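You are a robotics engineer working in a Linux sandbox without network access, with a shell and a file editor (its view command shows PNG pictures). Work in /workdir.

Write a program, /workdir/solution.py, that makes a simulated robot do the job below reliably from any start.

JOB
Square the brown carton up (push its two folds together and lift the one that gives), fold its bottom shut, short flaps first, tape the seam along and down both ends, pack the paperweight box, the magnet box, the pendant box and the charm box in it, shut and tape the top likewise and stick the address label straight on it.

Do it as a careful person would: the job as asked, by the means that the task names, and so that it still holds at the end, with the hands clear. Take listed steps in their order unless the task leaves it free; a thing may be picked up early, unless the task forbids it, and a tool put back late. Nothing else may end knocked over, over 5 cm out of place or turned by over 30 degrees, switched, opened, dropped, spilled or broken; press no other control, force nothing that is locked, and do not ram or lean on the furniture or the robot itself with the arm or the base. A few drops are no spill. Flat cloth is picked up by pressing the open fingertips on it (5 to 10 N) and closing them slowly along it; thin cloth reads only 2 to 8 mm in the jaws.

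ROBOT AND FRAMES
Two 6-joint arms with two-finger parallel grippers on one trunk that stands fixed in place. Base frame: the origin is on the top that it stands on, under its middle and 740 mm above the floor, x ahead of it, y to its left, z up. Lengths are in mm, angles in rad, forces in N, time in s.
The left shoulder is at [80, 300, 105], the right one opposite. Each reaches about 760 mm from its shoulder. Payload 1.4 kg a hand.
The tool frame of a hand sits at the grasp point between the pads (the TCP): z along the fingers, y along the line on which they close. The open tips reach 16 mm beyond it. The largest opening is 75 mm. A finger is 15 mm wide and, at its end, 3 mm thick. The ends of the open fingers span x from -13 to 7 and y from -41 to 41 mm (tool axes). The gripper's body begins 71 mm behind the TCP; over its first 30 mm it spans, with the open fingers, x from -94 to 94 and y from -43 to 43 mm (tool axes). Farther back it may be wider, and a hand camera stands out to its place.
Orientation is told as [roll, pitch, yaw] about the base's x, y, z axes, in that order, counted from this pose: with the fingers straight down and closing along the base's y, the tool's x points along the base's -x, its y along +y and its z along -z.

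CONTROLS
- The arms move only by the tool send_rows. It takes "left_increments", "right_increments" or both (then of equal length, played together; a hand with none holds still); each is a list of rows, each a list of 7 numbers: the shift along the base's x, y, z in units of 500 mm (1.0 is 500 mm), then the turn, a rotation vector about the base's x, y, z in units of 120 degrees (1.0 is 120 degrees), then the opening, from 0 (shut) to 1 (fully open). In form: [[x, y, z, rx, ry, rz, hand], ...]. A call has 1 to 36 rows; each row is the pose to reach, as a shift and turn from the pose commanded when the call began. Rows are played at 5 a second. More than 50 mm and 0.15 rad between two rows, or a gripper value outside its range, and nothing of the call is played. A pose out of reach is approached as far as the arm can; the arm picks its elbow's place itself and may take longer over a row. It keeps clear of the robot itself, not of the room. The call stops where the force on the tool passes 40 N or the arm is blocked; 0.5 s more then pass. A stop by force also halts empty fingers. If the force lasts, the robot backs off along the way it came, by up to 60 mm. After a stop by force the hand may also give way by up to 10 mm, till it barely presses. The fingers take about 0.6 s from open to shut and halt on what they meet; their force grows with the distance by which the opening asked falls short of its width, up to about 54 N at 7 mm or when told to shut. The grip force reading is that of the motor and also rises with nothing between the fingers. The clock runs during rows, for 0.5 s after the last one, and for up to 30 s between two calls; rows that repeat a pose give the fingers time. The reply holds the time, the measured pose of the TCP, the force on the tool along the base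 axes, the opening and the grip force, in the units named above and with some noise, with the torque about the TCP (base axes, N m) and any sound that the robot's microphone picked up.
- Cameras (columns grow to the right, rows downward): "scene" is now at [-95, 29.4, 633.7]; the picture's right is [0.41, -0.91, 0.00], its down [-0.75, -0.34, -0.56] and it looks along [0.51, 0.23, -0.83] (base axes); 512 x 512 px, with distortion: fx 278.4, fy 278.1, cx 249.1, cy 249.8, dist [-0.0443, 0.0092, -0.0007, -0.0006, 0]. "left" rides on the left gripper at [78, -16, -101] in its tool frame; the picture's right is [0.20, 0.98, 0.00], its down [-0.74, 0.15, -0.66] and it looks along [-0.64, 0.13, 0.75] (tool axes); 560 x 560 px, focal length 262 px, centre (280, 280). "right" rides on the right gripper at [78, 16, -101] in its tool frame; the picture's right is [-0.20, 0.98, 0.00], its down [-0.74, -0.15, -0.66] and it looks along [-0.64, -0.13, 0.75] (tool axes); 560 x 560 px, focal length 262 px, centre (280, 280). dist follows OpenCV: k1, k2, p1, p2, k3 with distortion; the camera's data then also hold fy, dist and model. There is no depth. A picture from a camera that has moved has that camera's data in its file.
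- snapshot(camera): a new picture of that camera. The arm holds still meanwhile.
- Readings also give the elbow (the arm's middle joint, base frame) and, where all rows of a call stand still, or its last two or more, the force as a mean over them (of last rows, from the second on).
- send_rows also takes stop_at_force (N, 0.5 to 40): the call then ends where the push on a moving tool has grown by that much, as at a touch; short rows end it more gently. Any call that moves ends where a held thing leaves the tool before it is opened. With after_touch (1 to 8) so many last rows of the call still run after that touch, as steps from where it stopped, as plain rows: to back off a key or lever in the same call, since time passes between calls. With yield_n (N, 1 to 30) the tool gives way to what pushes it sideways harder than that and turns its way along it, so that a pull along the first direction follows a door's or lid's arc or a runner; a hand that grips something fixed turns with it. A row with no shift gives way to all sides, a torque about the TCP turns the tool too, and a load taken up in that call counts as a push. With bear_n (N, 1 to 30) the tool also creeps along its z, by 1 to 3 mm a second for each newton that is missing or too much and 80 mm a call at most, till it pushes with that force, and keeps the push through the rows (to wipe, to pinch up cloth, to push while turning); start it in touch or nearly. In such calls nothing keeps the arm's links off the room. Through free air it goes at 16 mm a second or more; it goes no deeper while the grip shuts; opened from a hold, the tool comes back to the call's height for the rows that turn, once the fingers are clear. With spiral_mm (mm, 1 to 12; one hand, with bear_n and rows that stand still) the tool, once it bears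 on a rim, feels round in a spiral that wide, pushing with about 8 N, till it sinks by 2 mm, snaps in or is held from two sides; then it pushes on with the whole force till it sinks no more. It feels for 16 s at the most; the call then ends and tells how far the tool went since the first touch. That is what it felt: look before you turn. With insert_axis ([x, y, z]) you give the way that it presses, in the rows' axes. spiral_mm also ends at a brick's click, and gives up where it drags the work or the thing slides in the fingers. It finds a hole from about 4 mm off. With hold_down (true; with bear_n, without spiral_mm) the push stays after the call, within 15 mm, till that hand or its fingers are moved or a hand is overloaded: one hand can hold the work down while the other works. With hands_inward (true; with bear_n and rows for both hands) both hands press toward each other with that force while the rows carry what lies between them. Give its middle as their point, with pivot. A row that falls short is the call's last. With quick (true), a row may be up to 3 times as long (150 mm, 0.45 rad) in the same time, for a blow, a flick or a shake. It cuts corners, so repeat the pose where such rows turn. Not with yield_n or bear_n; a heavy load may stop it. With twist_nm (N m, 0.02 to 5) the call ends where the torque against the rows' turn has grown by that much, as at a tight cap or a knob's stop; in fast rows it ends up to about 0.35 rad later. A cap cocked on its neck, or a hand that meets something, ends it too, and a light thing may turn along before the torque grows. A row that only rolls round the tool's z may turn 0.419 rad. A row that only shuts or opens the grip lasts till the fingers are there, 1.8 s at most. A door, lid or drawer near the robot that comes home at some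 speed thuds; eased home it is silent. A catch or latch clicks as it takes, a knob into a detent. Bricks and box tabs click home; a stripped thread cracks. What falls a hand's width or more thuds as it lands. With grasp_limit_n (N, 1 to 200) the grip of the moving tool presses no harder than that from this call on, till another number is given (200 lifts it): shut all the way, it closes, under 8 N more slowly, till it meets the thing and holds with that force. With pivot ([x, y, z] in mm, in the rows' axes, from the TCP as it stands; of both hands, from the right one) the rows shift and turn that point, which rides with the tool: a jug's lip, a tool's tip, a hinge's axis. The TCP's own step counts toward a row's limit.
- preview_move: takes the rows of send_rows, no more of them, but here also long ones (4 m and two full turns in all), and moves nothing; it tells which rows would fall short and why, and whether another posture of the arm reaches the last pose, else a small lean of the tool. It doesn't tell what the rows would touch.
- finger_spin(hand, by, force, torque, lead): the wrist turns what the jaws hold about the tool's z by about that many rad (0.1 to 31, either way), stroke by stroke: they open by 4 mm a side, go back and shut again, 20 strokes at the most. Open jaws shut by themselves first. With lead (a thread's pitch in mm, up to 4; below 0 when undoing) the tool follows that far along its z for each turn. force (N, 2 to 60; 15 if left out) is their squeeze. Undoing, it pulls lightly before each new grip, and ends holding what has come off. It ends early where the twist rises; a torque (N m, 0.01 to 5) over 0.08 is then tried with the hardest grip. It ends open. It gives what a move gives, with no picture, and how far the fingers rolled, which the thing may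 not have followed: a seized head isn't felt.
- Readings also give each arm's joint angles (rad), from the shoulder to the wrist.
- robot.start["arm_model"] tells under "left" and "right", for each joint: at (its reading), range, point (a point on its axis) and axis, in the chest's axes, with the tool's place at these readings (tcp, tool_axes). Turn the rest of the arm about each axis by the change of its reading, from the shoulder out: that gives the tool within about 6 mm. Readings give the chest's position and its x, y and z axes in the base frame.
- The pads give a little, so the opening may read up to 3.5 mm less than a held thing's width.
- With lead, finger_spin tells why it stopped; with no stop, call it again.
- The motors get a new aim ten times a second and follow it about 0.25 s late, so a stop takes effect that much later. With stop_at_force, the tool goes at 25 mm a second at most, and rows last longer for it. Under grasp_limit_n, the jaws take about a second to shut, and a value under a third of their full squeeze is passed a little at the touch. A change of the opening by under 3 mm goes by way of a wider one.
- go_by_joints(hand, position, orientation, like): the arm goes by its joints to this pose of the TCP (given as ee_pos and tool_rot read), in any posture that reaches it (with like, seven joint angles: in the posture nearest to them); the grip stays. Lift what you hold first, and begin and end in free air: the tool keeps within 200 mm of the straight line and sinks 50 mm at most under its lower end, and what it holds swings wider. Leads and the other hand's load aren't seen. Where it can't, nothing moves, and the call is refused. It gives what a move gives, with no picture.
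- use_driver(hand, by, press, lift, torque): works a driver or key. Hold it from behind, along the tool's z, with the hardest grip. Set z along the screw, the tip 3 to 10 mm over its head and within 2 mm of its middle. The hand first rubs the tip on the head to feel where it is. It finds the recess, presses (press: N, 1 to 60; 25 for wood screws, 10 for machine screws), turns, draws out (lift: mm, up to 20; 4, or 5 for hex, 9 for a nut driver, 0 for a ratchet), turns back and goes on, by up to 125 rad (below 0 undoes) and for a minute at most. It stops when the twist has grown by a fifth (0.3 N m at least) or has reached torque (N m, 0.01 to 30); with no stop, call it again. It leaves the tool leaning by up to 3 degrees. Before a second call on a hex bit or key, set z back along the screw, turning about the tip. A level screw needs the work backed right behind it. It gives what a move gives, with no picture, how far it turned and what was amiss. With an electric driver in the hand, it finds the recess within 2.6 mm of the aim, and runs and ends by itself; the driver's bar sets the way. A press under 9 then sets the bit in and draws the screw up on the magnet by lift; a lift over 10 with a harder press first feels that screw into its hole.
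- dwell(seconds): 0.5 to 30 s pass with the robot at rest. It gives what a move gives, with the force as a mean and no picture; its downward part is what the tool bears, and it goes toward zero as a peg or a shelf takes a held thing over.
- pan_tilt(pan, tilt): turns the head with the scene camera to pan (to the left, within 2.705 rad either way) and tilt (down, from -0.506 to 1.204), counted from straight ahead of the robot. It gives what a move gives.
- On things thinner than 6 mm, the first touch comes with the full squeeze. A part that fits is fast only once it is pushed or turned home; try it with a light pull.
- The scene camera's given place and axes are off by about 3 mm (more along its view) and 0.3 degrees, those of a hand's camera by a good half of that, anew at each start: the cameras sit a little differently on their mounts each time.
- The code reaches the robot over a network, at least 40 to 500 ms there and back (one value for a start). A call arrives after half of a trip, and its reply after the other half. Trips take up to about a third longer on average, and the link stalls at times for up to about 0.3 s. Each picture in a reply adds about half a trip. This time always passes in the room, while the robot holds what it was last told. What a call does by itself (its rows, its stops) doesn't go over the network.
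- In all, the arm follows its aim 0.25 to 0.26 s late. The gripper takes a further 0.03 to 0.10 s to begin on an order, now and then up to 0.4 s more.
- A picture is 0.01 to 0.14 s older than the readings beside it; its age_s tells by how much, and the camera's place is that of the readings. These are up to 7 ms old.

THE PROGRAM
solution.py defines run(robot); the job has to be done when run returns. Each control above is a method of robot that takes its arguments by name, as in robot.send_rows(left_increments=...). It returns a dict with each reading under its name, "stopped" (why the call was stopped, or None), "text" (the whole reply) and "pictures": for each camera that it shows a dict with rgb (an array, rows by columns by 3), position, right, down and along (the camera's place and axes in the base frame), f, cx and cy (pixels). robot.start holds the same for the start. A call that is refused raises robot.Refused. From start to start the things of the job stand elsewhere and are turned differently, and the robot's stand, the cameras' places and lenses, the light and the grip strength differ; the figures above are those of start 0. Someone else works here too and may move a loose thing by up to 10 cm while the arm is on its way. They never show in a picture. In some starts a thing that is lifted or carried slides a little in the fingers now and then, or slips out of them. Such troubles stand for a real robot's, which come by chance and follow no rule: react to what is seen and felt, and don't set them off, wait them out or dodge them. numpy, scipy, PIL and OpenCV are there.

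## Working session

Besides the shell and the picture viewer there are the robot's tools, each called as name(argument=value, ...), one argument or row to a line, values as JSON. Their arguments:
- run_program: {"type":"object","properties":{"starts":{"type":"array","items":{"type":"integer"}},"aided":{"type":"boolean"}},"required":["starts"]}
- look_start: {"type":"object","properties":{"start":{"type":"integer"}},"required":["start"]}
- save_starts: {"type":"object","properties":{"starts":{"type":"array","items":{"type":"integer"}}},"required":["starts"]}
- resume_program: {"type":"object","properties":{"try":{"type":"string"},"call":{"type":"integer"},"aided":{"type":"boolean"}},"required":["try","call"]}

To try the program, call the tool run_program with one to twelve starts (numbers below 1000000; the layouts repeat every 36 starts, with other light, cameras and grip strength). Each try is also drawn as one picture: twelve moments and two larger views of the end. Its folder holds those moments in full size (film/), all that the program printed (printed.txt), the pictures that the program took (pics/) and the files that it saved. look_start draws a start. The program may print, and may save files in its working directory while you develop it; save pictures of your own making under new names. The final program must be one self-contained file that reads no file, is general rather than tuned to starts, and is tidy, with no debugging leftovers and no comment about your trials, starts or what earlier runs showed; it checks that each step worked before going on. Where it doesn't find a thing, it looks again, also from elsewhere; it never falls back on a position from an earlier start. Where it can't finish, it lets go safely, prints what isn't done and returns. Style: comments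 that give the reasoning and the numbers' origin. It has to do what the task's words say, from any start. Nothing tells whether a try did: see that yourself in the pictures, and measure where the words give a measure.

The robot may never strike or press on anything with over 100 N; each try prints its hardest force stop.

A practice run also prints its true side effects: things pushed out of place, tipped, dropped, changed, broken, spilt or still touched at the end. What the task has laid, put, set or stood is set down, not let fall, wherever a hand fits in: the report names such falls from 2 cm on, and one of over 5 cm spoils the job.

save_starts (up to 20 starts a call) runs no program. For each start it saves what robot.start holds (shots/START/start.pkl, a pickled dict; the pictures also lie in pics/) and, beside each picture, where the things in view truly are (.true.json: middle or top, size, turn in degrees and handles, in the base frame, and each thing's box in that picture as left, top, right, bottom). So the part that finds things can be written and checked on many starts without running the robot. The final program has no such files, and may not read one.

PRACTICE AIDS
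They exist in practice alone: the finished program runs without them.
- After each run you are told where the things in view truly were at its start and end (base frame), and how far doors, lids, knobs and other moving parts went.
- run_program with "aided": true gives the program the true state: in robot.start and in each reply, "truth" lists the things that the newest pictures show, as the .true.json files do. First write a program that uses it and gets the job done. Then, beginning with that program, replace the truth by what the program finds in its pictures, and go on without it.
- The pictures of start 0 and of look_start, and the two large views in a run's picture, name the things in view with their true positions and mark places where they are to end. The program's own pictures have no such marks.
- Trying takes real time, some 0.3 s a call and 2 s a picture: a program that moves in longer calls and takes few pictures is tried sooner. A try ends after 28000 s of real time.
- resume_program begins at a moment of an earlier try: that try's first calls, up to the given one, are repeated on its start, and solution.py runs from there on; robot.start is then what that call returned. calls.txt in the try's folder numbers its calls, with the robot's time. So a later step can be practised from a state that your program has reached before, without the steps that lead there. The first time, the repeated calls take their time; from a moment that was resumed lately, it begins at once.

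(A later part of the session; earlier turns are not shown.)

```bash
cd /workdir && cat src/d_bench.py src/e_carton.py
```

```text
# ---------------------------------------------------------------- the bench

PARK = {h: Aim((330, SIDE[h] * 420, 230), down(SIDE[h] * .4, .6)) for h in HANDS}       # out of the head's view of the work
FEET = [Block(NOMINAL_BASE[h], 0, 92, 200, 20) for h in HANDS] + [Block((0, 0), 0, 104, 104, 20)]


class Bench:
    """The robot, and where the things on the table were last seen."""

    def __init__(self, robot):
        self.arms = Arms(robot)
        self.eyes = Eyes(self.arms)
        self.pose, self.home = {}, {}       # home: where a thing that was moved out of its place belongs
        self.form = 'flat'                  # of the carton
        self.table = 600, -1000, 1000       # its front, right and left edge
        self.packed = []
        self.carrying = None                # hand, thing, and the aim at which it was picked up

    def kind(self, name):
        return KINDS[self.form if name == 'carton' else name]

    def note(self, name, pose):
        self.pose[name] = np.array(pose, float)
        self.arms.blocks[name] = Block.around(self.kind(name).bulk(pose), pose[2])

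    def forget(self, name):
        self.pose.pop(name, None)
        self.arms.blocks.pop(name, None)

    def room(self, block, but):
        """The gap between a block and the nearest foot or other thing."""
        others = FEET + [b for name, b in self.arms.blocks.items() if name != but]
        return min(b.gaps(block.floor()).min() for b in others)

    def look(self, camera, toward):
        if camera == 'scene':
            self.eyes.turn_head(.75 * np.sign(toward[1]) * (abs(toward[1]) > 330))
        return self.eyes.look(camera)

    def match(self, name, pictures, guess, trust=0):
        """Fits a thing to pictures. Things that stand on it, or could be taken for it, are left out."""
        kind = self.kind(name)
        unclear = {'card': ('board', 'gun', *GOODS), 'wood': ('carton', *GOODS), 'red': ('magnet box',),
                   'magnet box': ('gun',)}.get(kind.colour, ())
        others = [part for n in unclear if n in self.pose for part in self.kind(n).bulk(self.pose[n])]
        return fit(pictures, kind.colour, kind.shape, guess, kind.steps, others, kind.cells, trust)

    def hunt(self, name, pictures, least):
        """Whether these pictures show a thing anywhere on the table; its pose is noted."""
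        kind, (front, right, left) = self.kind(name), self.table
        known = self.pose.get(name, np.zeros(3))
        origin = np.r_[0, 0, 0, known[3:]]
        parts = kind.shape(origin)
        layers = [(kind.colour, parts, [])] + [('dark', feeder_shape(origin), parts)] * (name == 'label')
        top = np.vstack(parts)[:, 2].max()
        for guess in search(pictures, top if top < 100 else top / 2, layers, (0, front + 60, right - 30, left + 30)):
            turns = range(4 if top > 100 else 1)        # a tall thing's outline on a level says little about its heading
            pose, overlap = max((self.match(name, pictures, np.r_[guess + k * np.pi / 4 * UP, known[3:]]) for k in turns),
                                key=lambda match: match[1])
            if overlap > least:
                pose[2] = known[2] + wrap(pose[2] - known[2], kind.symmetry)
                self.note(name, pose)
                return True
        return False

    def find(self, name, pictures=()):
        """Searches for a thing: in these pictures, then with the free hands elsewhere and through their cameras."""
        chance = np.random.default_rng(2)
        for attempt in range(4):
            if pictures and self.hunt(name, pictures, self.kind(name).least - .04 * attempt):
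                return
            check(attempt < 3, f'the {name} is not to be seen')
            pictures = []
            for h in HANDS:
                if self.carrying and self.carrying[0] == h:
                    continue
                target = at(self.pose[name]) if name in self.pose and attempt < 2 else vec(250, SIDE[h] * 250 * attempt, 0)
                try:
                    for _, aim in self.eyes.viewpoints(h, target, attempt, chance) if attempt else ():
                        self.arms.travel(**{h: aim})
                        pictures.append(self.eyes.look(h))
                    self.arms.travel(**{h: PARK[h]})
                except Trouble:
                    pass
            pictures += self.eyes.look_round()

    def see(self, name, *cameras):
        """The pose of a thing, from a new look with the head and these hands."""
        pictures = [self.look(c, self.pose[name]) for c in ('scene', *cameras)]
        pose, overlap = self.match(name, pictures, self.pose[name])
        if overlap > self.kind(name).least:
            self.note(name, pose)
        else:
            self.find(name, pictures)
        return self.pose[name]

    def confirm(self, names, *cameras, within=15):
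        """A last look before things are touched, with the hands staying where they are: someone may have moved them."""
        pictures = [self.look(c, self.pose[names[0]]) for c in ('scene', *cameras)]
        for name in names:
            pose, overlap = self.match(name, pictures, self.pose[name], trust=1)
            moved = norm((pose - self.pose[name])[:3] / self.kind(name).steps[:3])
            check(moved < within and overlap > self.kind(name).least - .1, f'the {name} has moved')

    def box(self):
        """The middle of the standing carton's top, its heading, and unit vectors along and across its seam."""
        x, y, a = self.pose['carton'][:3]
        return vec(x, y, BODY if self.form == 'upright' else ON_FLAPS), a, heading(a), heading(a + np.pi / 2)

    def expect_flaps(self, long, short):
        self.note('carton', np.r_[self.pose['carton'][:3], long * DEG, long * DEG, short * DEG, self.pose['carton'][6]])

    def work_y(self):
        """The carton is worked on a little right of the middle, which suits the left hand's taping, but 140 mm
        (its half diagonal and a margin) from the things on either side."""
        spans = [(b.floor()[:, 1].min(), b.floor()[:, 1].max()) for n, b in self.arms.blocks.items() if n != 'carton']
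        right = max([-400] + [high for low, high in spans if low + high < 0])
        left = min([400] + [low for low, high in spans if low + high > 0])
        return float(np.clip(-30, right + 140, left - 140))


def get_bearings(bench):
    """Finds the things, then uses them as landmarks to learn where the cameras and the fingertips truly are."""
    arms, eyes = bench.arms, bench.eyes
    rest = {h: arms.joints(h) for h in HANDS}
    arms.blocks['unknown'] = Block((300, 0), 0, 440, 1700, 80)
    pictures = eyes.look_round()
    arms.move(**{h: arms.aim[h].but(50 * UP) for h in HANDS})
    arms.travel(**PARK)
    pictures += eyes.look_round()
    bench.table = table_edges(pictures)
    for name in ('gun', 'label', *GOODS, 'board', 'carton'):
        bench.find(name, pictures)
    if slot_side(pictures, bench.pose['carton']) < 0:
        bench.note('carton', bench.pose['carton'] + vec(0, 0, np.pi))
    for h in HANDS:
        pictures += eyes.tour(h, [at(bench.pose['board'], z=40), at(bench.pose['gun'], 37, 8, 45)])
        arms.travel(**{h: PARK[h]})
    check(eyes.adjust(pictures, rest) < 1.5, 'the pictures do not agree with the readings of the arms')
    del arms.blocks['unknown']
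    for name in ('gun', 'label', *GOODS, 'board', 'carton'):
        pose, overlap = bench.match(name, pictures[:6], bench.pose[name])
        bench.note(name, pose)


# ---------------------------------------------------------------- sliding flat things

def drag(bench, names, fingertips, way, z, force):
    """Slides a flat thing of height z through a list of poses. fingertips(pose) gives the aims that press on it."""
    arms = bench.arms

    def stage(pose, height=z, push=0):
        return {h: a.but(height * UP, push=-push * UP) for h, a in fingertips(pose).items()}

    arms.travel(**stage(way[0], z + 75))
    arms.settle(LEVEL, **stage(way[0], z + 55))
    bench.confirm(names, *fingertips(way[0]))
    arms.follow(stage(way[0]), stage(way[0], push=force / 2), speed=80)
    check(all(arms.point(h)[2] < z + 12 for h in fingertips(way[0])), 'a finger has landed on something else')
    arms.follow(*(stage(pose, push=force) for pose in way), speed=90)
    goal = stage(way[-1], push=force)
    for _ in range(2):          # the drag bends the arms back by 10 to 20 mm
        arms.move(**{h: arms.aim[h].but((a.p - arms.point(h)) * LEVEL) for h, a in goal.items()}, speed=80)
    arms.move(**{h: a.but(p=arms.point(h), push=0 * X) for h, a in goal.items()})
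    arms.move(**stage(way[-1], z + 75))


def slide_board(bench, goal):
    """With goods on it, the board is pressed by the shut fingers in the gap between them, and may turn as it likes.
    Empty, it is pressed by the open fingers, which also turn it."""
    arms = bench.arms
    for attempt in range(4):
        goods = [name for name in GOODS if name in bench.pose]
        for name in goods:
            bench.see(name)
        start = bench.see('board').copy()
        end = np.r_[goal[:2], start[2] if goods else goal[2]]
        if norm(start[:2] - end[:2]) < 18 and abs(start[2] - end[2]) < 10 * DEG:
            return
        check(attempt < 3, 'the board does not slide')

        def fingertips(pose, x, y, k):
            return {'right': Aim(at(pose, x, y), down(pose[2] + k * np.pi / 2), 0 if goods else 75)}

        def cost(spot):
            aim = fingertips(start, *spot)['right']
            finger = np.array([(*aim.but(30 * UP).p - back * aim.R[:, 0], 0) for back in (0, 20)])     # it flares backward
            gap = min([30] + [arms.blocks[name].gaps(finger).min() for name in goods])
            return 10 * (30 - gap) ** 2 + norm(spot[:2]) ** 2 / 2 + arms.crowding(
                *({'right': fingertips(p, *spot)['right'].but(8 * UP)} for p in (start, end)), touching=('board', *GOODS))

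        spot = min(((x, y, k) for x in range(-12, 13, 6) for y in range(-12, 13, 6) for k in range(4)), key=cost)
        drag(bench, ['board', *goods], lambda pose: fingertips(pose, *spot), [start, end], 8, 14)       # at 4 N only the fingers slide
        bench.note('board', end)
        for name in goods:
            bench.note(name, bench.pose[name] + (end - start) * LEVEL)


def fold_tips(pose):
    """Fingertips on the table 14 mm outside the flat carton's folds, leaning in. The left jaws, one above the
    other, are 7 mm open to catch the fold that gives."""
    a = pose[2]
    return {'left': Aim(at(pose, FLAT / 2 + 14, 0, 3), down(a + 285 * DEG, 45 * DEG, a + 195 * DEG), 7),
            'right': Aim(at(pose, -FLAT / 2 - 14, 0, 2), down(a - 115 * DEG, 42 * DEG, a - 25 * DEG), 0)}


def lay_flat_carton(bench):
    """Slides the flat carton in front of the robot, with the fold that gives on the left."""
    arms = bench.arms

    def tightness(pose, *size):
        return 10 * max(20 - bench.room(Block(pose, pose[2], *size, 11), 'carton'), 0) ** 2

    goal = min((vec(x, y, np.pi / 2) for x in (285, 305) for y in range(-260, 141, 20)),
               key=lambda p: tightness(p, FLAT, OPEN) + arms.crowding(fold_tips(p), touching=('carton',)) + abs(p[1] + 40) + p[0])
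    for attempt in range(9):
        start = bench.see('carton').copy()
        to_turn = wrap(goal[2] - start[2])
        if norm(start[:2] - goal[:2]) < 20 and abs(to_turn) < 6 * DEG:
            return
        check(attempt < 8, 'the flat carton does not slide into place')
        end = np.r_[goal[:2], start[2] + np.clip(to_turn, -45 * DEG, 45 * DEG)]
        if abs(to_turn) > 25 * DEG:         # it is turned where its corners have room to swing
            end[:2] = min(((x, y) for x in (285, 305, 325) for y in range(-260, 141, 20)), key=lambda p: norm(p - goal[:2]) + sum(
                tightness(vec(*p, a), FLAT, OPEN) for a in np.linspace(start[2], start[2] + to_turn, 7)))
        far = norm(end[:2] - start[:2]) > 120       # then it first comes away from its neighbours
        way = [start, np.r_[(start[:2] + end[:2]) / 2, start[2] + (end[2] - start[2]) * (0 if far else .5)], end]

        def fingertip(hand, pose, x, y, yaw):
            p = at(pose, x, y)
            return Aim(p, down(bearing(hand, p) + yaw, .25, bearing(hand, p)), 0)

        def stages(**spots):
            return [{h: fingertip(h, pose, *spot).but(11 * UP) for h, spot in spots.items()} for pose in way]

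        spots = [(x, y, yaw) for x in (-130, -65, 0, 65, 130) for y in (-90, 0, 90) for yaw in (-1.2, 0, 1.2)]
        own = {h: {spot: arms.crowding(*stages(**{h: spot}), touching=('carton',), alone=True) for spot in spots} for h in HANDS}
        pairs = sorted(((l, r) for l in spots for r in spots if norm(vec(*l[:2]) - r[:2]) > 180),
                       key=lambda p: own['left'][p[0]] + own['right'][p[1]] + norm(np.add(*p)[:2]) + 20 * abs(np.array(p)[:, 2]).sum())
        pair = min(pairs[:60], key=lambda p: arms.crowding(*stages(left=p[0], right=p[1]), touching=('carton',)) // 30)
        drag(bench, ['carton'], lambda pose: {h: fingertip(h, pose, *spot) for h, spot in zip(HANDS, pair)}, way, 10, 8)
        bench.note('carton', end)


# ---------------------------------------------------------------- squaring the carton up

def open_carton(bench):
    """Pushes the folds together and lifts the left one, till the short walls stand upright."""
    arms, pose = bench.arms, bench.pose['carton']
    tips, u = fold_tips(pose), heading(pose[2])
    arms.travel(**{h: a.but(60 * UP) for h, a in tips.items()})
    extra = arms.settle(LEVEL, **{h: a.but(20 * UP) for h, a in tips.items()})
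    bench.confirm(['carton'], within=10)
    arms.move(**{h: a.but(extra[h], push=-2 * UP) for h, a in tips.items()}, speed=80)
    left, right = (tips[h].but(p=arms.point(h)) for h in HANDS)
    check(max(left.p[2], right.p[2]) < 9, 'a finger has landed on the carton')

    # The right finger, just brushing the table, slides the carton till its other fold is between the left jaws.
    arms.move(left=left.but(push=-2 * UP), right=[right.but(5 * UP), right.but(10 * u + UP), right.but(36 * u, push=-.5 * UP)], speed=50)
    back = right.but(p=vec(*arms.point('right')[:2], right.p[2]))
    arms.move(right=[back.but(-3 * u), back.but(-2 * u, push=-5 * UP), back.but(push=2 * u - 5 * UP)])
    left, right = (tips[h].but(p=arms.point(h)) for h in HANDS)
    shut = norm(left.p - right.p)
    check(abs(shut - FLAT - 8) < 14, 'the folds are not between the fingers')
    drift = max(bench.work_y() - 40 - (right.p + LONG / 2 * u)[1], 0) * Y        # into the left hand's easy reach

    def stage(angle, force, lift):
        shift = drift * np.clip((angle - 30) / 60, 0, 1)
        fold = left.p + 140 * ((np.cos(angle * DEG) - 1) * u + np.sin(angle * DEG) * UP) + lift * UP
        push = force * unit(fold - right.p)
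        return {'left': left.but(p=fold + shift, push=-push), 'right': right.but(shift, push=push - np.interp(angle, (0, 50), (7, 1)) * UP)}

    def closed_by():
        return shut - norm(arms.point('left') - arms.point('right'))

    arms.follow(stage(0, 10, 0))
    for force in (12, 16, 20, 24):      # the creases give at about 15 N
        arms.follow(stage(0, force, 25), speed=100)
        if closed_by() > 8:
            break
    arms.follow(stage(30, 14, 4), speed=100)
    check(closed_by() > 12, 'the fold does not give')
    arms.follow(stage(50, 10, 4), stage(70, 8, 4), stage(90, 6, 4), speed=90)
    check(abs(norm(arms.point('left') - arms.point('right')) - np.hypot(LONG, SHORT)) < 27, 'the fold has slipped away')
    bench.form = 'tube'
    bench.note('carton', np.r_[(right.p + drift + (LONG / 2 + 12) * u)[:2], pose[2], np.pi / 2])


def corner_aim(pose, angle, push=0 * X, deep=7):
    """The left jaws astride the open carton's upper left corner, with its short walls at an angle in degrees."""
    toward = pose[2] + 195 * DEG
    R = down(toward + np.pi / 2, np.interp(angle, (100, 137), (40, 25)) * DEG, toward)
    return Aim(at(pose, LONG / 2 - 3 + 142 * np.cos(angle * DEG), 0, 2 + 142 * np.sin(angle * DEG)) + deep * R[:, 2], R, 30, push)


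def set_creases(bench):
    """Card springs back, so the walls are bent on to 137 degrees, from where they come to rest about square."""
    arms, pose = bench.arms, bench.pose['carton']
    u = heading(pose[2])
    arms.move(left=corner_aim(pose, 100, -5 * UP - 2 * u, 10), speed=60)
    right = arms.aim['right'].but(push=0 * X)
    arms.move(right=[right.but(-15 * u + 10 * UP), right.but(-45 * u + 60 * UP), right.but(-130 * u + 110 * UP)])
    arms.move(left=[corner_aim(pose, angle, -4 * UP - 1.5 * u) for angle in (112, 124, 137)], speed=60, rest=1)
    arms.move(left=[corner_aim(pose, 115, deep=0), corner_aim(pose, 95, deep=-20), corner_aim(pose, 95, deep=-80)], speed=70)
    bench.note('carton', pose - vec(*25 * u[:2], 0, 0))


def square_up(bench):
    open_carton(bench)
    set_creases(bench)
    check(abs(bench.see('carton')[3] - np.pi / 2) < 22 * DEG, 'the carton has not stayed open')


# ---------------------------------------------------------------- turning the carton over

def tumble(bench, start, ends, half, angle, bias=0.):
    """Clamps the carton by its left and right wall, half mm from its middle, turns it by an angle about the line
    between the hands, and sets it down at the most convenient of the ends, which it returns. The start and the ends
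    give the point between the hands and the heading across that line. One hand turns the carton with two open
    fingertips; the other's shut tip is a pivot. With the left hand higher by bias, the squeeze keeps the creases open."""
    arms = bench.arms

    def aim_at(hand, place, roll, slant):
        """The aim and the direction in which it presses."""
        point, a, turned = place
        e, n, s = heading(a), heading(a + np.pi / 2), SIDE[hand]
        inward = -s * unit(2 * half * n + bias * turn(turned * n) @ UP)
        if roll is None:
            return Aim(point - half * inward, down(a, slant[0], a - s * slant[1]), 0), inward
        R = turn((roll + turned) * n) @ frame(-s * n * np.cos(slant) + e * np.sin(slant), e)
        return Aim(point - (half + 7.5 * abs(np.sin(slant))) * inward, R, 50), inward

    def plan(hand, roll, places):
        """The hand's aims and their cost. A turning hand may slant anew at each place, about its two tips."""
        def cost(k, slant):
            aim, inward = aim_at(hand, places[k], roll, slant)
            return arms.crowding({hand: aim.but(-25 * inward * (k in (0, 8)))}, touching=('carton',), alone=True)

        slants = [vec(lean, to) * DEG for lean in (55, 45) for to in (75, 55)] if roll is None else vec(9, -4, 22, -17, 35, -30) * DEG
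        costs = np.array([[cost(k, slant) + 3 * i for i, slant in enumerate(slants)] for k in range(9)])
        best = [costs.sum(0).argmin()] * 9 if roll is None else costs.argmin(1)
        return [aim_at(hand, place, roll, slants[i]) for place, i in zip(places, best)], costs[range(9), best].sum()

    options = []
    for end, (active, passive) in ((end, hands) for end in ends for hands in (HANDS, HANDS[::-1])):
        # High enough for the corners, 160 mm out, to clear the table; the turning hand points away from its foot.
        middle = vec(335, end[0][1], 175), SIDE[active] * 14 * DEG
        places = [(*start, 0), (start[0] + 25 * UP, start[1], 0), *((*middle, t) for t in np.linspace(0, angle, 5)),
                  (end[0] + 25 * UP, end[1], angle), (*end, angle)]
        pivot, pivot_cost = plan(passive, None, places)
        for roll in np.arange(15, 226, 15) * DEG:
            if 10 * DEG < roll + angle < 230 * DEG:
                turning, cost = plan(active, roll, places)
                options.append((cost + pivot_cost, {active: turning, passive: pivot}, end, (active, round(roll / DEG), round(cost), round(pivot_cost), int(end[0][1]))))  #DEV
    _, ways, end = min(options, key=lambda option: option[0])[:3]
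    print('tumble', [o[3] for o in sorted(options, key=lambda o: o[0])[:5]])  #DEV

    def stage(k, force=0., out=0., rise=0.):
        return {h: way[k][0].but(rise * UP - out * way[k][1], push=force * way[k][1] + .5 * UP * (0 < k < 8))
                for h, way in ways.items()}

    def spread():
        return norm(arms.point('left') - arms.point('right')) - norm(stage(0)['left'].p - stage(0)['right'].p)

    arms.travel(**stage(0, out=28))
    arms.settle(**stage(0, out=14))
    bench.confirm(['carton'])
    arms.follow(stage(0, 2), speed=60)
    out = np.clip(spread() / 2, -6, 6)
    arms.follow(stage(0, 7, out))
    squeezed = spread()
    check(abs(squeezed) < 16, 'the carton is not between the hands')
    arms.follow(*(stage(k, 7, out) for k in range(1, 8)), speed=110)
    held = abs(spread() - squeezed) < 14
    arms.follow(stage(8, 7, out, -3), speed=50, rest=1)
    arms.follow(stage(8, 0, out), stage(8, 0, 32, 12), speed=80)
    check(held, 'the carton has slipped from the hands')
    return end[0]


def stand_on_top_flaps(bench):
    """Turns the open carton so that its bottom flaps, which lie away from the robot, point up. It is held 30 mm
    above its middle, for the hands to clear the table."""
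    x, y, a, slope = bench.pose['carton']
    z = 104
    over = z - (SHORT + CARD) / 2
    ends = [(vec(305 - over, bench.work_y() + dy, OPEN / 2), 0) for dy in (0, -20)]
    end = tumble(bench, (at((x, y, a), z / np.tan(slope), 0, z), a - np.pi / 2), ends, (LONG + CARD) / 2, -np.pi / 2, 16)
    bench.form = 'upturned'
    bench.note('carton', (end[0] + over, end[1], np.pi / 2, 0, 0, 0, 0))
    bench.arms.travel(**PARK)
    bench.see('carton')


def turn_upright(bench):
    """Turns the carton from its top flaps onto its taped bottom. It is held just above the flaps' hinges."""
    bench.see('carton')
    top, a, _, _ = bench.box()
    z = 98
    ends = [(vec(310, bench.work_y() + dy, ON_FLAPS - z), 0) for dy in (0, 35)]
    end = tumble(bench, (top * LEVEL + z * UP, a), ends, (SHORT + CARD) / 2, np.pi)
    bench.form = 'upright'
    bench.note('carton', (*end[:2], 0, 0, 0, 0, 0))
    bench.arms.travel(**PARK)
    bench.see('carton')


def swing(bench, goal):
    """Pinches a standing long flap and slides the carton to a pose. The hand keeps its lean, or it would tilt it."""
    arms = bench.arms
    for attempt in range(3):
        start = bench.pose['carton'][:3].copy()
        if norm(start[:2] - goal[:2]) < 18 and abs(start[2] - goal[2]) < 5 * DEG:
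            return
        check(attempt < 2 or norm((start - goal) * vec(1, 1, 200)) < 45, 'the carton does not turn into place')
        height = bench.box()[0][2] + 42

        def way(side, flip, lean, gap=0):
            return [Aim(at(pose, 0, side * SHORT / 2, height), down(pose[2] + flip, lean), gap)
                    for pose in np.linspace(start, goal, 5)]

        options = [(h, side, flip, lean * DEG) for h in HANDS for side in (1, -1) for flip in (0, np.pi) for lean in (0, 15, 30, 45)]
        hand, *grip = min(options, key=lambda o: 50 * o[3] + arms.crowding(
            *({o[0]: aim} for aim in way(*o[1:])[::2] + [a.back(65) for a in way(*o[1:], 60)[::4]]), touching=('carton',), alone=True))
        other = HANDS[hand == 'left']
        arms.travel(**{other: PARK[other], hand: way(*grip, 60)[0].back(65)})
        arms.move(**{hand: way(*grip, 60)[0]}, speed=100)
        arms.grip(hand, 0)
        pinched = arms.gap(hand) > .8
        if pinched:
            arms.move(**{hand: way(*grip)[1:]})
            arms.settle(LEVEL, **{hand: way(*grip)[-1]})
            bench.note('carton', np.r_[goal, bench.pose['carton'][3:]])
        arms.grip(hand, 40)
        arms.move(**{hand: arms.aim[hand].back(65)})
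        bench.see('carton')


# ---------------------------------------------------------------- folding the flaps

def flap_aim(hinge, out, angle, radius, R, force, off):
    """A shut fingertip over the outer face of a flap that is folded by an angle in degrees; out is its outward side."""
    face = np.cos(angle * DEG) * out + np.sin(angle * DEG) * UP
    return Aim(hinge + radius * (np.cos(angle * DEG) * UP - np.sin(angle * DEG) * out) + off * face, R, 0, -force * face)


def short_flaps(bench, pose, angles, force=0., off=0.):
    """Both hands on the short flaps, each at its angle. They push with the very tips, since the fingers' backs are
    slippery, and with the straight flanks outward, so that the grippers pass edgewise between the long flaps."""
    return {h: flap_aim(at(pose, SIDE[h] * LONG / 2, 0, bench.box()[0][2] - 5), SIDE[h] * heading(pose[2]), angle, 54,
                        down(pose[2] + np.pi * (h == 'left'), np.interp(angle, (0, 90, 130, 172), (58, 45, 33, 3)) * DEG), force, off + 6)
            for h, angle in zip(HANDS, np.broadcast_to(angles, 2))}


def fold_short_flaps(bench):
    """A crease springs back by about 40 %, and the long flaps jam on short ones that stand over 10 degrees open.
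    So the short flaps are pushed far down into the carton, the last bit one at a time for the wrists to pass.
    Goods under the left flap stop it at about 120 degrees."""
    arms, pose = bench.arms, bench.pose['carton']
    arms.travel(**short_flaps(bench, pose, 0, off=24))
    bench.confirm(['carton'])
    arms.follow(*(short_flaps(bench, pose, angle, force) for angle, force in
                  ((0, 0), (20, 2), (45, 2.5), (70, 2.5), (90, 3), (105, 3))), speed=70)
    depth = {}
    for h in HANDS:
        angles = (120, 135) if bench.packed and h == 'left' else (125, 145, 160, 175)
        arms.move(**{h: [short_flaps(bench, pose, angle, 3)[h] for angle in angles]}, speed=70, rest=1)
        depth[h] = bench.box()[0][2] - 5 - arms.point(h)[2] + 25 * (len(angles) == 2)
        arms.move(**{h: [short_flaps(bench, pose, angle)[h] for angle in angles[-2::-1]] + [short_flaps(bench, pose, 105, 3)[h]]}, speed=90)
    arms.follow(short_flaps(bench, pose, 70), short_flaps(bench, pose, 30, off=30), speed=90)
    arms.move(**{h: arms.aim[h].but(50 * UP + SIDE[h] * 50 * Y) for h in HANDS})
    bench.expect_flaps(0, 85)
    check(min(depth.values()) > 25, 'a short flap has not gone down')
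    check(bench.see('carton')[5] > 55 * DEG, 'the short flaps stand open')


def fold_long_flaps(bench):
    """The creases need 7 N to come flat, and then rest about half open."""
    arms = bench.arms
    top, a, e, n = bench.box()

    def aim(hand, angle, force=0., off=0.):
        out = SIDE[hand] * n
        along = -UP - out * np.tan(np.interp(angle, (0, 90), (56, 43)) * DEG) + .18 * (hand == 'right') * e
        return flap_aim(top - 2 * UP + SHORT / 2 * out, out, angle, 52, frame(along, -e), force, off + 4)

    def stroke(hand):
        return [aim(hand, *step) for step in ((0, 0), (20, 2), (45, 3), (70, 4.5), (92, 7))]

    if bench.packed:
        # The far short flap could not be overbent, so the left jaws go astride the left long flap: the inner finger
        # holds the short flap down while the right long flap closes over it, and the outer one backs the carton.
        astride = Aim(top + 62 * e + 48 * n - 9 * UP, down(a), 50, -2 * UP)
        above = astride.but(100 * UP + 22 * n, push=0 * X)
        arms.travel(left=above, right=aim('right', 0, off=25))
        arms.move(left=[above.but(-50 * UP - 6 * n), astride.but(10 * n), astride], speed=70)
        arms.move(right=stroke('right'), left=[astride, astride.but(push=-2 * UP - 1.5 * n)] + [astride], speed=70)
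        arms.move(left=[above.but(-70 * UP - 7 * n), above])
        arms.travel(left=aim('left', 0, off=25))
        arms.move(left=stroke('left'), speed=70, rest=1)
    else:
        arms.travel(**{h: aim(h, 0, off=28) for h in HANDS})
        arms.move(**{h: stroke(h) for h in HANDS}, speed=70, rest=1)
    heights = [arms.point(h)[2] - top[2] for h in HANDS]
    arms.move(**{h: [aim(h, 85), aim(h, 60), aim(h, 30, off=30), aim(h, 30, off=30).back(60)] for h in HANDS}, speed=90)
    bench.expect_flaps(47, 87)
    check(min(bench.see('carton')[3:5]) > 25 * DEG and max(heights) < 14, 'a long flap has not gone down')


def shut(bench):
    """Folds the upper end shut, short flaps first, and leaves the seam heading 15 degrees left of straight ahead,
    where the left arm reaches both its ends with the tape gun."""
    swing(bench, vec(295, bench.work_y(), 15 * DEG))
    fold_long_flaps(bench)
```

```bash
cd /workdir && cat src/f_tools.py src/g_run.py dev/drv.py
```

```text
# ---------------------------------------------------------------- picking up and putting down

def pick_up(bench, hand, name, grip, widths):
    """Grips a thing from above at the aim grip(pose) and lifts it. It is looked at from close by at the last
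    moment, since it may have been moved."""
    arms = bench.arms
    for _ in range(4):
        before = bench.pose[name].copy()
        aim = grip(before)
        arms.travel(**{hand: aim.but(100 * UP + 35 * aim.R[:, 0])})      # the camera looks to the tool's -x
        if norm((bench.see(name, hand) - before) * vec(1, 1, 100)) < 25:
            break
    aim = grip(bench.pose[name])
    arms.travel(**{hand: aim.but(75 * UP)})
    extra = arms.settle(LEVEL, **{hand: aim.but(50 * UP)})[hand]
    arms.move(**{hand: aim.but(extra)}, speed=70)
    miss = aim.p - arms.point(hand)
    check(abs(miss[2]) < 12, f'a finger has landed on the {name}')
    arms.move(**{hand: aim.but(extra + miss)}, rest=1)
    arms.grip(hand, 0)
    check(widths[0] < arms.gap(hand) < widths[1], f'the {name} is not in the jaws')
    bench.carrying = hand, name, aim.but(gap=0)


def gun_grip(pose):
    """The handle is gripped at its front end, next to the gun's centre of weight, with the tool's x to the roller."""
    return Aim(at(pose, *GUN_GRIP[:2], 12), down(pose[2] + np.pi), 60)


def gun_in_tool(points, slip=np.zeros(4)):
    """Points of the gun in the tool frame; slip is its shift in the jaws and its turn about their closing line."""
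    return (points - GUN_GRIP) * vec(1, -1, -1) @ turn(slip[3] * Y).T + slip[:3]


GUN_BALLS = np.array([(77 + 26 * np.cos(t), -26 + 26 * np.sin(t), 0, 33) for t in np.arange(8) * np.pi / 4]
                     + [(x, y, z, 16) for x, y in ((181, 32), (168, 5)) for z in (-12, 12)]
                     + [(145, 10, 0, 30), (-30, 0, 0, 16), (-65, 0, 0, 16), (-100, 0, 0, 16)])


def take_gun(bench):
    arms = bench.arms
    pick_up(bench, 'left', 'gun', gun_grip, (13, 27))
    bench.gun_place = bench.pose['gun'].copy()
    bench.home.setdefault('gun', bench.gun_place)
    bench.forget('gun')
    arms.load['left'], arms.held['left'] = (4.5, vec(45, 0, 0)), GUN_BALLS
    arms.move(left=bench.carrying[2].but(110 * UP))


def gun_slip(bench):
    """How the gun sits in the jaws, from its red parts as the left hand's camera and the head's see them."""
    arms = bench.arms
    p, R = chain('left', arms.joints('left'))[:2]
    arms.held['left'] = GUN_BALLS[:0]
    pictures = [bench.look(camera, p) for camera in ('left', 'scene')]
    arms.held['left'] = GUN_BALLS
    slip, overlap = fit(pictures, 'red', lambda slip: [p + gun_in_tool(part, slip) @ R.T for part in GUN_RED],
                        np.zeros(4), (1, .3, 1, .012), cells=(4, 2))
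    check(overlap > .5, 'the gun is not in the hand')
    return slip


def put_gun(bench, pose):
    arms, aim = bench.arms, gun_grip(pose).but(gap=0)
    slip = gun_slip(bench)
    aim = aim.but(R=aim.R @ turn(-slip[3] * Y), at=TIP + slip[:3])
    arms.travel(left=aim.but(100 * UP))
    extra = arms.settle(LEVEL, left=aim.but(20 * UP))['left']
    arms.move(left=aim.but(extra - 2 * UP), speed=50)
    arms.load['left'], arms.held['left'], bench.carrying = None, GUN_BALLS[:0], None
    arms.move(left=aim.but(extra), rest=1)
    arms.grip('left', 60)
    bench.note('gun', pose)
    arms.move(left=aim.but(100 * UP, gap=60))
    bench.see('gun', 'left')


def make_room(bench):
    """The carton needs the middle of the table. The board is slid toward the right edge, and a gun that lies there
    is laid aside to the left; both go back at the end."""
    arms, (front, right, left) = bench.arms, bench.table
    if arms.blocks['board'].floor()[:, 1].max() > -300:
        bench.home.setdefault('board', bench.see('board').copy())
        slide_board(bench, vec(min(320, front - 70), max(right + 70, -450)))     # its middle stays 70 mm from the edges
    if arms.blocks['gun'].floor()[:, 1].min() < 200:
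        def cost(pose):
            body = gun_shape(pose, [GUN_ROLL, slab((125, -35), 0, 58, 56, 2, 56)])       # the handle may overhang
            edge = (vec(front, left) - np.vstack(body)[:, :2].max(0)).min()
            room = min(bench.room(Block.around([part], pose[2]), 'gun') for part in gun_bulk(pose))
            return 10 * max(18 - min(edge, room), 0) ** 2 + max(480 - pose[1], 0)

        places = sorted((vec(x, y, a * DEG) for x in range(200, 341, 20) for y in range(260, 521, 10) for a in (170, 180, 190, 200)), key=cost)
        place = min(places[:20], key=lambda pose: cost(pose) + arms.crowding({'left': gun_grip(pose)}, touching=('gun',)))
        take_gun(bench)
        put_gun(bench, place)


# ---------------------------------------------------------------- taping

def hold_shut(bench):
    """The right fingers land on the two half-open long flaps, and close in on the seam as they press them flat.
    They stand over the far half of the seam, turned to keep the arm off the gun's way."""
    arms = bench.arms
    top, a, e, n = bench.box()

    def aim(height, gap, yaw, force):
        return Aim(top + 60 * e + height * UP, down(a + yaw * DEG, 25 * DEG), gap, -force * UP, vec(7, 0, 16))

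    arms.travel(right=aim(70, 75, 30, 0))
    extra = arms.settle(LEVEL, right=aim(58, 75, 30, 0))['right']
    arms.move(right=[aim(*step).but(extra) for step in ((35, 75, 30, 3), (15, 60, 40, 8), (0, 52, 50, 16))], speed=60, rest=1)
    check(abs(arms.point('right', arms.aim['right'].at)[2] - top[2]) < 11, 'the flaps are not held down')
    bench.expect_flaps(90, 90)
    check(min(bench.see('carton')[3:5]) > 70 * DEG, 'a long flap stands open')
    return arms.aim['right']


def let_go_of_top(bench):
    aim, n = bench.arms.aim['right'].but(push=0 * X), bench.box()[3]
    bench.arms.move(right=[aim.but(30 * UP), aim.but(70 * UP - 130 * n)])


def roll_tape(bench):
    """Rolls the tape up the near wall, along the seam and down the far wall, and cuts it there. The roller's place
    is told along the seam and above the top; the gun's pitch is the angle of its handle over the seam's far end."""
    arms = bench.arms
    hold = hold_shut(bench)
    top, a, e, n = bench.box()
    roller, wall = gun_in_tool(GUN_ROLLER), (LONG + CARD) / 2 + ROLLER_RADIUS

    def gun(x, z, pitch, push=0 * X):
        return Aim(top + x * e + z * UP, frame(-n, -np.cos(pitch * DEG) * e - np.sin(pitch * DEG) * UP), 0, push, roller)

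    def where():
        d = arms.point('left', roller) - top
        return d @ e, d[2]

    # The tape's loose end takes hold from 5 N on, and the roll is heard as it unwinds.
    arms.travel(left=gun(-wall - 35, 40, 95))
    roller = gun_in_tool(GUN_ROLLER, gun_slip(bench))
    arms.settle(left=gun(-wall - 24, -58, 100))
    for force in (6.5, 8.5):
        arms.heard()
        arms.move(left=gun(-wall, -58, 100, force * e), right=hold.but(push=hold.push - .4 * force * e), speed=50, rest=2)
        near = where()[0]
        check(abs(near + wall) < 20, 'the roller has missed the near wall')
        arms.move(left=gun(near, -10, 100, force * e), speed=40)
        if 'rip' in arms.heard():
            break
        arms.move(left=[gun(near - 24, -10, 100), gun(near - 24, -58, 100)], right=hold, speed=80)
    else:
        raise Trouble('the tape does not take hold')

    # The roller climbs on against the wall till it comes over the edge; pushed down before, it would shove the carton.
    for z in range(0, 49, 8):
        arms.move(left=gun(near, z, 100, 4.5 * e + 2 * UP))
        if where()[0] > near + 22:
            break
    x, z = where()
    check(x > near + 15, 'the roller has not come over the edge')
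    arms.move(left=gun(x + 3, min(z, 15), 100, e - 7 * UP), right=hold, speed=50)
    level = where()[1]
    check(level > -2, 'the roller is not on the top')
    arms.move(left=gun(near + 60, level, 92, e - 8 * UP), speed=40)

    # The tape now holds the flaps, and the right hand moves behind the roller.
    let_go_of_top(bench)
    arms.move(left=[gun(-30, level, 70, e - 8 * UP), gun(48, level, 55, e - 8 * UP)], speed=60)
    hold = Aim(top - 55 * e - 25 * n, down(a + 75 * DEG, 30 * DEG), 30, -12 * UP)
    arms.move(right=[hold.but(50 * UP - 100 * n, push=0 * X), hold.but(30 * UP, push=0 * X)], by_joints=True)
    arms.move(right=hold, speed=60)
    arms.move(left=gun(98, level, 50, -8 * UP), speed=50)
    check('rip' in arms.heard(), 'no tape has come off along the seam')

    # Round the far edge in the air, then pressed to the wall from just under the edge on.
    arms.move(left=[gun(98, level + 10, 50), gun(wall + 14, level + 8, 45), gun(wall + 14, -12, 35), gun(wall + 14, -32, 33)], speed=60)
    z = where()[1]
    check(z < -12, 'the roller has not come round the far edge')
    arms.move(left=gun(wall - 2, z, 30, -7 * e), right=hold.but(push=-15 * UP + 3 * e), speed=50, rest=2)
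    far = where()[0]
    arms.move(left=gun(far, -85, 28, -7 * e), speed=40)
    z = where()[1]

    # Raising the handle brings the blade onto the tape.
    for pitch in (42, 48, 54, 60, 66):
        arms.heard()
        arms.move(left=gun(far, z, pitch, -7 * e), speed=40)
        if 'snap' in arms.sounds:
            break
    arms.move(left=gun(far, z, 45), right=hold)
    arms.heard()
    arms.move(left=[gun(far + 25, z, 45), gun(far + 25, 50, 60)])
    let_go_of_top(bench)
    check('rip' not in arms.heard(), 'the tape is not cut')


def tape(bench):
    take_gun(bench)
    roll_tape(bench)
    put_gun(bench, bench.gun_place)
    check(min(bench.see('carton')[3:5]) > 70 * DEG, 'the tape does not hold the flaps')


# ---------------------------------------------------------------- packing

GOOD_GRIP = 14      # mm of a good between the fingers: the hand's camera rests on a flap with the tips 42 mm up


def slot_aim(pose, side, x, y, z, gap=0):
    """The right hand in the carton, its jaws along the seam and its camera out over the long flap on one side."""
    return Aim(at(pose, x, side * y, z), down(pose[2] - side * np.pi / 2), gap)


def packing_pose(bench):
    """The heading at which the right wrist can turn to both sides of the carton, and both hands fold its short flaps."""
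    return min((vec(x, bench.work_y(), a * DEG) for x in (280, 295) for a in range(50, 76, 5)), key=lambda pose: bench.arms.crowding(
        *({'right': slot_aim(pose, side, x, 40, z)} for side in (1, -1) for x, z in ((25, 40), (-42, 40), (0, 150))),
        short_flaps(bench, pose, 0), short_flaps(bench, pose, (130, 172)), touching=('carton',), alone=True))


def pack_one(bench, name):
    """Two goods go along each long wall. The second pushes the first to the far end, which leaves the near end
    free for overbending its short flap."""
    arms = bench.arms
    side, (x0, x1) = 1 - 2 * (len(bench.packed) // 2), ((25, 25), (-42, -5))[len(bench.packed) % 2]

    def grips(pose):
        return [Aim(at(pose, z=48 - GOOD_GRIP) - 8 * heading(a), down(a), 75) for a in pose[2] + np.arange(4) * np.pi / 2]

    def grip(pose):
        return min(grips(pose), key=lambda aim: 10 * abs(reach('right', aim)[0][5]) + arms.crowding(
            {'right': aim}, {'right': aim.but(100 * UP + 35 * aim.R[:, 0])}, touching=(name, 'board')))

    pose = bench.see('carton')
    pick_up(bench, 'right', name, grip, (46, 60))
    bench.good_place = bench.pose[name]
    bench.forget(name)
    arms.held['right'] = np.array([(x - 8, y, 36 - GOOD_GRIP, 22) for x in (-13, 13) for y in (-13, 13)], float)
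    arms.move(right=bench.carrying[2].but(90 * UP))
    arms.travel(right=slot_aim(pose, side, x0 / 2, 30, 225))
    arms.move(right=[slot_aim(pose, side, x0 / 2, 34, 160), slot_aim(pose, side, x0, 40, 110)], speed=100)
    arms.move(right=[slot_aim(pose, side, x0, 46, 85), slot_aim(pose, side, x0, 46, 38), slot_aim(pose, side, x1, 46, 38)], speed=60, rest=1)
    check(arms.point('right')[2] < 62, f'the {name} does not go down into the carton')
    arms.grip('right', 62)
    arms.held['right'], bench.carrying = GUN_BALLS[:0], None
    bench.packed.append(name)
    arms.move(right=[slot_aim(pose, side, x1, 44, 90, 62), slot_aim(pose, side, x1 / 2, 38, 150, 50),
                     slot_aim(pose, side, 0, 30, 205, 50)], speed=100)


def pack(bench):
    if not bench.packed:
        swing(bench, packing_pose(bench))
    bench.arms.travel(left=PARK['left'])
    for name in GOODS:
        if name not in bench.packed:
            pack_one(bench, name)
    bench.arms.travel(right=PARK['right'])
    bench.see('carton')


# ---------------------------------------------------------------- the label

def label_grip(pose, side, z, pitch, gap, x=47, y=18):
    """The jaws, one above the other, reach 20 mm over a side of the label's free end, with their straight flank
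    toward the rest of it. The fingers point down by pitch degrees."""
    along = np.cos(pitch * DEG) * heading(pose[2] + side * np.pi / 2) - np.sin(pitch * DEG) * UP
    return Aim(at(pose, x, -side * y, z), frame(along, -heading(pose[2])), gap)


def stick_label(bench):
    arms = bench.arms
    bench.see('carton')
    top, a, e, n = bench.box()

    def on_carton(side, z, gap=0, x=45):
        return label_grip((*top[:2], a + np.pi * (side > 0)), side, top[2] + z, 3, gap, x, 15)

    def cost(side, pitch):
        grip = label_grip(bench.pose['label'], side, FEEDER_TOP + 2, pitch, 30)
        return pitch + arms.crowding(*({'left': aim} for aim in (grip, grip.but(-45 * grip.R[:, 0]), grip.but(100 * UP), on_carton(side, 22))),
                                     touching=('label', 'carton'), alone=True)

    side, pitch = min(((s, p) for s in (1, -1) for p in (22, 30, 38)), key=lambda option: cost(*option))
    grip = label_grip(bench.pose['label'], side, FEEDER_TOP + 2, pitch, 30, 92)
    arms.travel(right=PARK['right'], left=grip.back(30).but(60 * UP))
    pose = bench.see('label', 'left').copy()
    grip = label_grip(pose, side, FEEDER_TOP + 2, pitch, 30)
    extra = arms.settle(left=grip.but(45 * heading(pose[2])))['left']
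    arms.settle(left=grip.but(extra * UP), speed=50)
    arms.grip('left', 0)
    arms.move(left=[arms.aim['left'].but(z * UP) for z in (25, 90, 140)], speed=50)
    arms.held['left'] = np.array([(30, 0, 36, 40), (60, 0, 36, 50)], float)
    arms.travel(left=on_carton(side, 100))
    arms.settle(left=on_carton(side, 50))
    arms.move(left=arms.aim['left'].but(-29 * UP), speed=40)
    arms.held['left'] = GUN_BALLS[:0]

    def press(x):
        return Aim(top + side * x * e, down(a + np.pi / 2, 25 * DEG), 30, -7 * UP, vec(7, 0, 16))

    def lifted(x, z=18):
        return press(x).but(z * UP, push=0 * X)

    arms.travel(right=lifted(35, 50))
    arms.move(right=press(35), speed=50, rest=3)
    arms.grip('left', 14)
    arms.move(left=[on_carton(side, 22, 14, 85), on_carton(side, 100, 14, 85).back(20)], speed=40)
    for x0, x1 in ((35, 10), (10, -15), (-15, -40)):
        arms.move(right=[lifted(x0), lifted(x1), press(x1)], speed=70, rest=2)
    arms.move(right=[lifted(-40), lifted(-40, 70)])
    arms.travel(**PARK)


# ---------------------------------------------------------------- tidying up

def shove_carton(bench):
    """Pushes the finished carton along the table, till the places of the board and the gun are free again."""
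    arms = bench.arms
    homes = [Block.around(KINDS[name].bulk(pose), pose[2]) for name, pose in bench.home.items()
             if norm(pose[:2] - bench.pose[name][:2]) > 30]
    for attempt in range(3):
        pose = bench.see('carton').copy()

        def room(y):
            block = Block((pose[0], y), pose[2], LONG + CARD, SHORT + CARD, BODY)
            return min([bench.room(block, 'carton') + 15] + [home.gaps(block.floor()).min() for home in homes])

        if room(pose[1]) > 15:
            return
        shift = min(np.arange(-350., 351, 10), key=lambda d: abs(d) + 20 * max(35 - room(pose[1] + d), 0))
        hand, s = HANDS[int(shift > 0)], np.sign(shift)
        push = Aim(at(pose, 0, -s * (SHORT + CARD) / 2, 55), down(pose[2] + s * np.pi / 2, 35 * DEG), 75)
        away = -s * heading(pose[2] + np.pi / 2)
        arms.travel(**{HANDS[hand == 'left']: PARK[HANDS[hand == 'left']], hand: push.but(25 * away + 70 * UP)})
        arms.move(**{hand: [push.but(20 * away), push]}, speed=80)
        arms.settle(LEVEL, **{hand: push.but(shift * Y)})
        arms.move(**{hand: [push.but(shift * Y + 20 * away), push.but(shift * Y + 40 * away + 90 * UP)]})
        bench.note('carton', pose + shift * np.eye(7)[1])


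def tidy_up(bench):
    shove_carton(bench)
    if 'board' in bench.home:
        slide_board(bench, bench.home['board'])
    for _ in range(3):
        if norm((bench.see('gun') - bench.home['gun']) * vec(1, 1, 100)) > 25:
            take_gun(bench)
            put_gun(bench, bench.home['gun'])
    bench.arms.travel(**PARK)


# ---------------------------------------------------------------- the job

STEPS = [('finding the things', get_bearings),
         ('making room', make_room),
         ('laying the flat carton in front', lay_flat_carton),
         ('squaring the carton up', square_up),
         ('standing it bottom up', stand_on_top_flaps),
         ('folding the short bottom flaps', fold_short_flaps),
         ('folding the long bottom flaps', shut),
         ('taping the bottom', tape),
         ('turning the carton upright', turn_upright),
         ('packing the goods', pack),
         ('folding the short top flaps', fold_short_flaps),
         ('folding the long top flaps', shut),
         ('taping the top', tape),
         ('sticking the label on', stick_label),
         ('putting the board and the gun back', tidy_up)]
"""driver for the full program in the simulator: logs moves and looks against the truth, writes checkpoints"""
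from hx import *
import dv
def where(): return '.'.join([f'{x.name}:{x.lineno}' for x in traceback.extract_stack() if '/src/' in x.filename and 'a_core' not in x.filename and 'g_run' not in x.filename][-1:])
def true_carton(T):
    ths=[T[k]['now'] if k!='back wall' else 180-T[k]['now'] for k in('left wall','right wall','back wall') if k in T]
    if not ths: return 'no truth'
    th=ths[0]*DEG; s=71.5*vec(-np.cos(th),np.sin(th),0); M=[];P=[]
    PARTS={'brown carton':('centre',-s),'back wall':('centre',s),'left wall':('centre',101.5*X),'right wall':('centre',-101.5*X)}
    for e,z in(('top',UP),('bottom',-UP)):
        PARTS.update({f'front {e} flap':('pivot',-s+50*z),f'back {e} flap':('pivot',s+50*z),f'left {e} flap':('pivot',101.5*X+47*z),f'right {e} flap':('pivot',-101.5*X+47*z)})
    for k,(key,m) in PARTS.items():
        if k in T: M.append(m); P.append(T[k][key])
    if len(M)<3: return 'no truth'
    M=np.array(M,float);P=np.array(P,float)
    R=Rotation.align_vectors(P-P.mean(0),M-M.mean(0))[0].as_matrix(); C=P.mean(0)-R@M.mean(0)
    return f'{C.round()} a={angle_of(R[:,0])/DEG:.0f} ez={np.round(R[:,2]*100)} th={th/DEG:.0f} '+' '.join(''.join(x[0] for x in k.split()[:2])+f"={t['now']:.0f}" for k,t in sorted(T.items()) if 'flap' in k and abs(t['now'])>2)
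TRUE={'gun':'red tape gun','label':'address label','board':'goods board'}
def truth_of(b,name):
    T=b.arms.robot.fresh
    if name=='carton': return true_carton(T)
    t=T.get(TRUE.get(name,name)); return t and f"{t['centre']} {t['yaw']} tilt {t['tilt']}"
def failure():
    e=sys.exc_info()[1]; return ' '.join(f'{x.name}:{x.lineno}' for x in traceback.extract_tb(e.__traceback__) if '/src/' in x.filename)+f' {type(e).__name__}: {e}'+('' if isinstance(e,Trouble) else traceback.format_exc()[-600:])
def fmt(p): return f'{p[:2].round()} {(p[2:]/DEG).round()}'
def instrument():
    record(); move=Arms.move; see=Bench.see; match=Bench.match
    def m(s,left=None,right=None,**k):
        n0=len(s.sounds); move(s,left,right,**k); out=[]
        for h,w in zip(HANDS,(left,right)):
            if w is not None:
                a=s.aim[h]; p=s.point(h,a.at); out.append(f'{h[0].upper()} {p.round()} off{(p-a.p).round()} {norm(turn_of(s.axes(h)@a.R.T))/DEG:.0f}d F{s.force(h).round()} g{s.gap(h):.0f}'.replace('.','').replace('  ',' ').replace('[ ','['))
        if not any(x.name=='tour' for x in traceback.extract_stack()): print(f'{s.robot.n} {s.reply["time"]:.0f}s',where(),*out)
    def mt(s,name,pictures,guess,trust=0):
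        r=match(s,name,pictures,guess,trust); s.last_overlap=r[1]
        if trust: print(f'{s.arms.robot.n} CONFIRM',name,fmt(r[0]),f'ov {r[1]:.2f} was',fmt(guess))
        return r
    def se(s,name,*c):
        r=see(s,name,*c); print(f'{s.arms.robot.n} SEE',where(),name,fmt(r),f'ov {s.last_overlap:.2f} | true',truth_of(s,name)); return r
    Arms.move=m; Bench.see=se; Bench.match=mt
def save(b,i):
    b.arms.call('dwell',seconds=.5); r=b.arms.robot; b.arms.robot=None; rep=b.arms.reply; b.arms.reply={k:v for k,v in rep.items() if k not in('pictures','truth')}
    pickle.dump((b,i,r.n,r.T,dict(BASE)),open(f'ck_{rep["time"]:.1f}.pkl','wb')); b.arms.robot=r
    print('CHECKPOINT before step',i,STEPS[i][0] if i<len(STEPS) else 'end','call',r.n,'t',rep['time'],'cpu',round(time.process_time()))
def load(robot):
    t=robot.start['time']; C=[]
    for f in sorted(glob.glob('/workdir/runs/*/ck_*.pkl'),reverse=True):
        try: tt=float(os.path.basename(f)[3:-4])
        except ValueError: continue
        if abs(tt-t)<1.5:
            c=pickle.load(open(f,'rb')); C.append((abs(tt-t)+sum(norm(vec(*c[0].arms.reply[h+'_ee_pos'])-robot.start[h+'_ee_pos']) for h in HANDS),f,c))
    d,f,(b,i,n,T,base)=min(C,key=lambda c:round(c[0],1)); print('resumed',f,d); BASE.update(base)
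    fresh=Bench.__new__(Bench); b.arms.robot=Spy(robot,n,T)
    return b,i
def drive(robot,upto=99,retry=False,extra=None):
    sys.stdout=open('log.txt','w',buffering=1); instrument()
    b,first=load(robot) if robot.start['time']>1 else (Bench(Spy(robot)),0)
    try:
        if extra: return extra(b)
        if retry:
            def wrapped(i,f):
                def g(b):
                    if i>first and i not in seen: save(b,i)
                    seen.add(i); print('==== STEP',i,STEPS[i][0])
                    try: f(b)
                    except Exception: print('FAILED',failure()); raise
                return g
            seen=set(); work(b,[(n,wrapped(i,f)) for i,(n,f) in list(enumerate(STEPS))[first:upto]])
        else:
            for i in range(first,min(upto,len(STEPS))):
                print('==== STEP',i,STEPS[i][0]); STEPS[i][1](b)
                if i==0:
                    for k,p in b.pose.items(): b.arms.robot.fresh=b.arms.robot.T; print('  ',k,fmt(p),'|',truth_of(b,k))
                save(b,i+1)
    except Exception:
        print('FAILED',failure())
    for c in ('scene','left','right'):
        b.eyes.look(c)
        if c=='scene': print('END',true_carton(b.arms.robot.fresh))
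```

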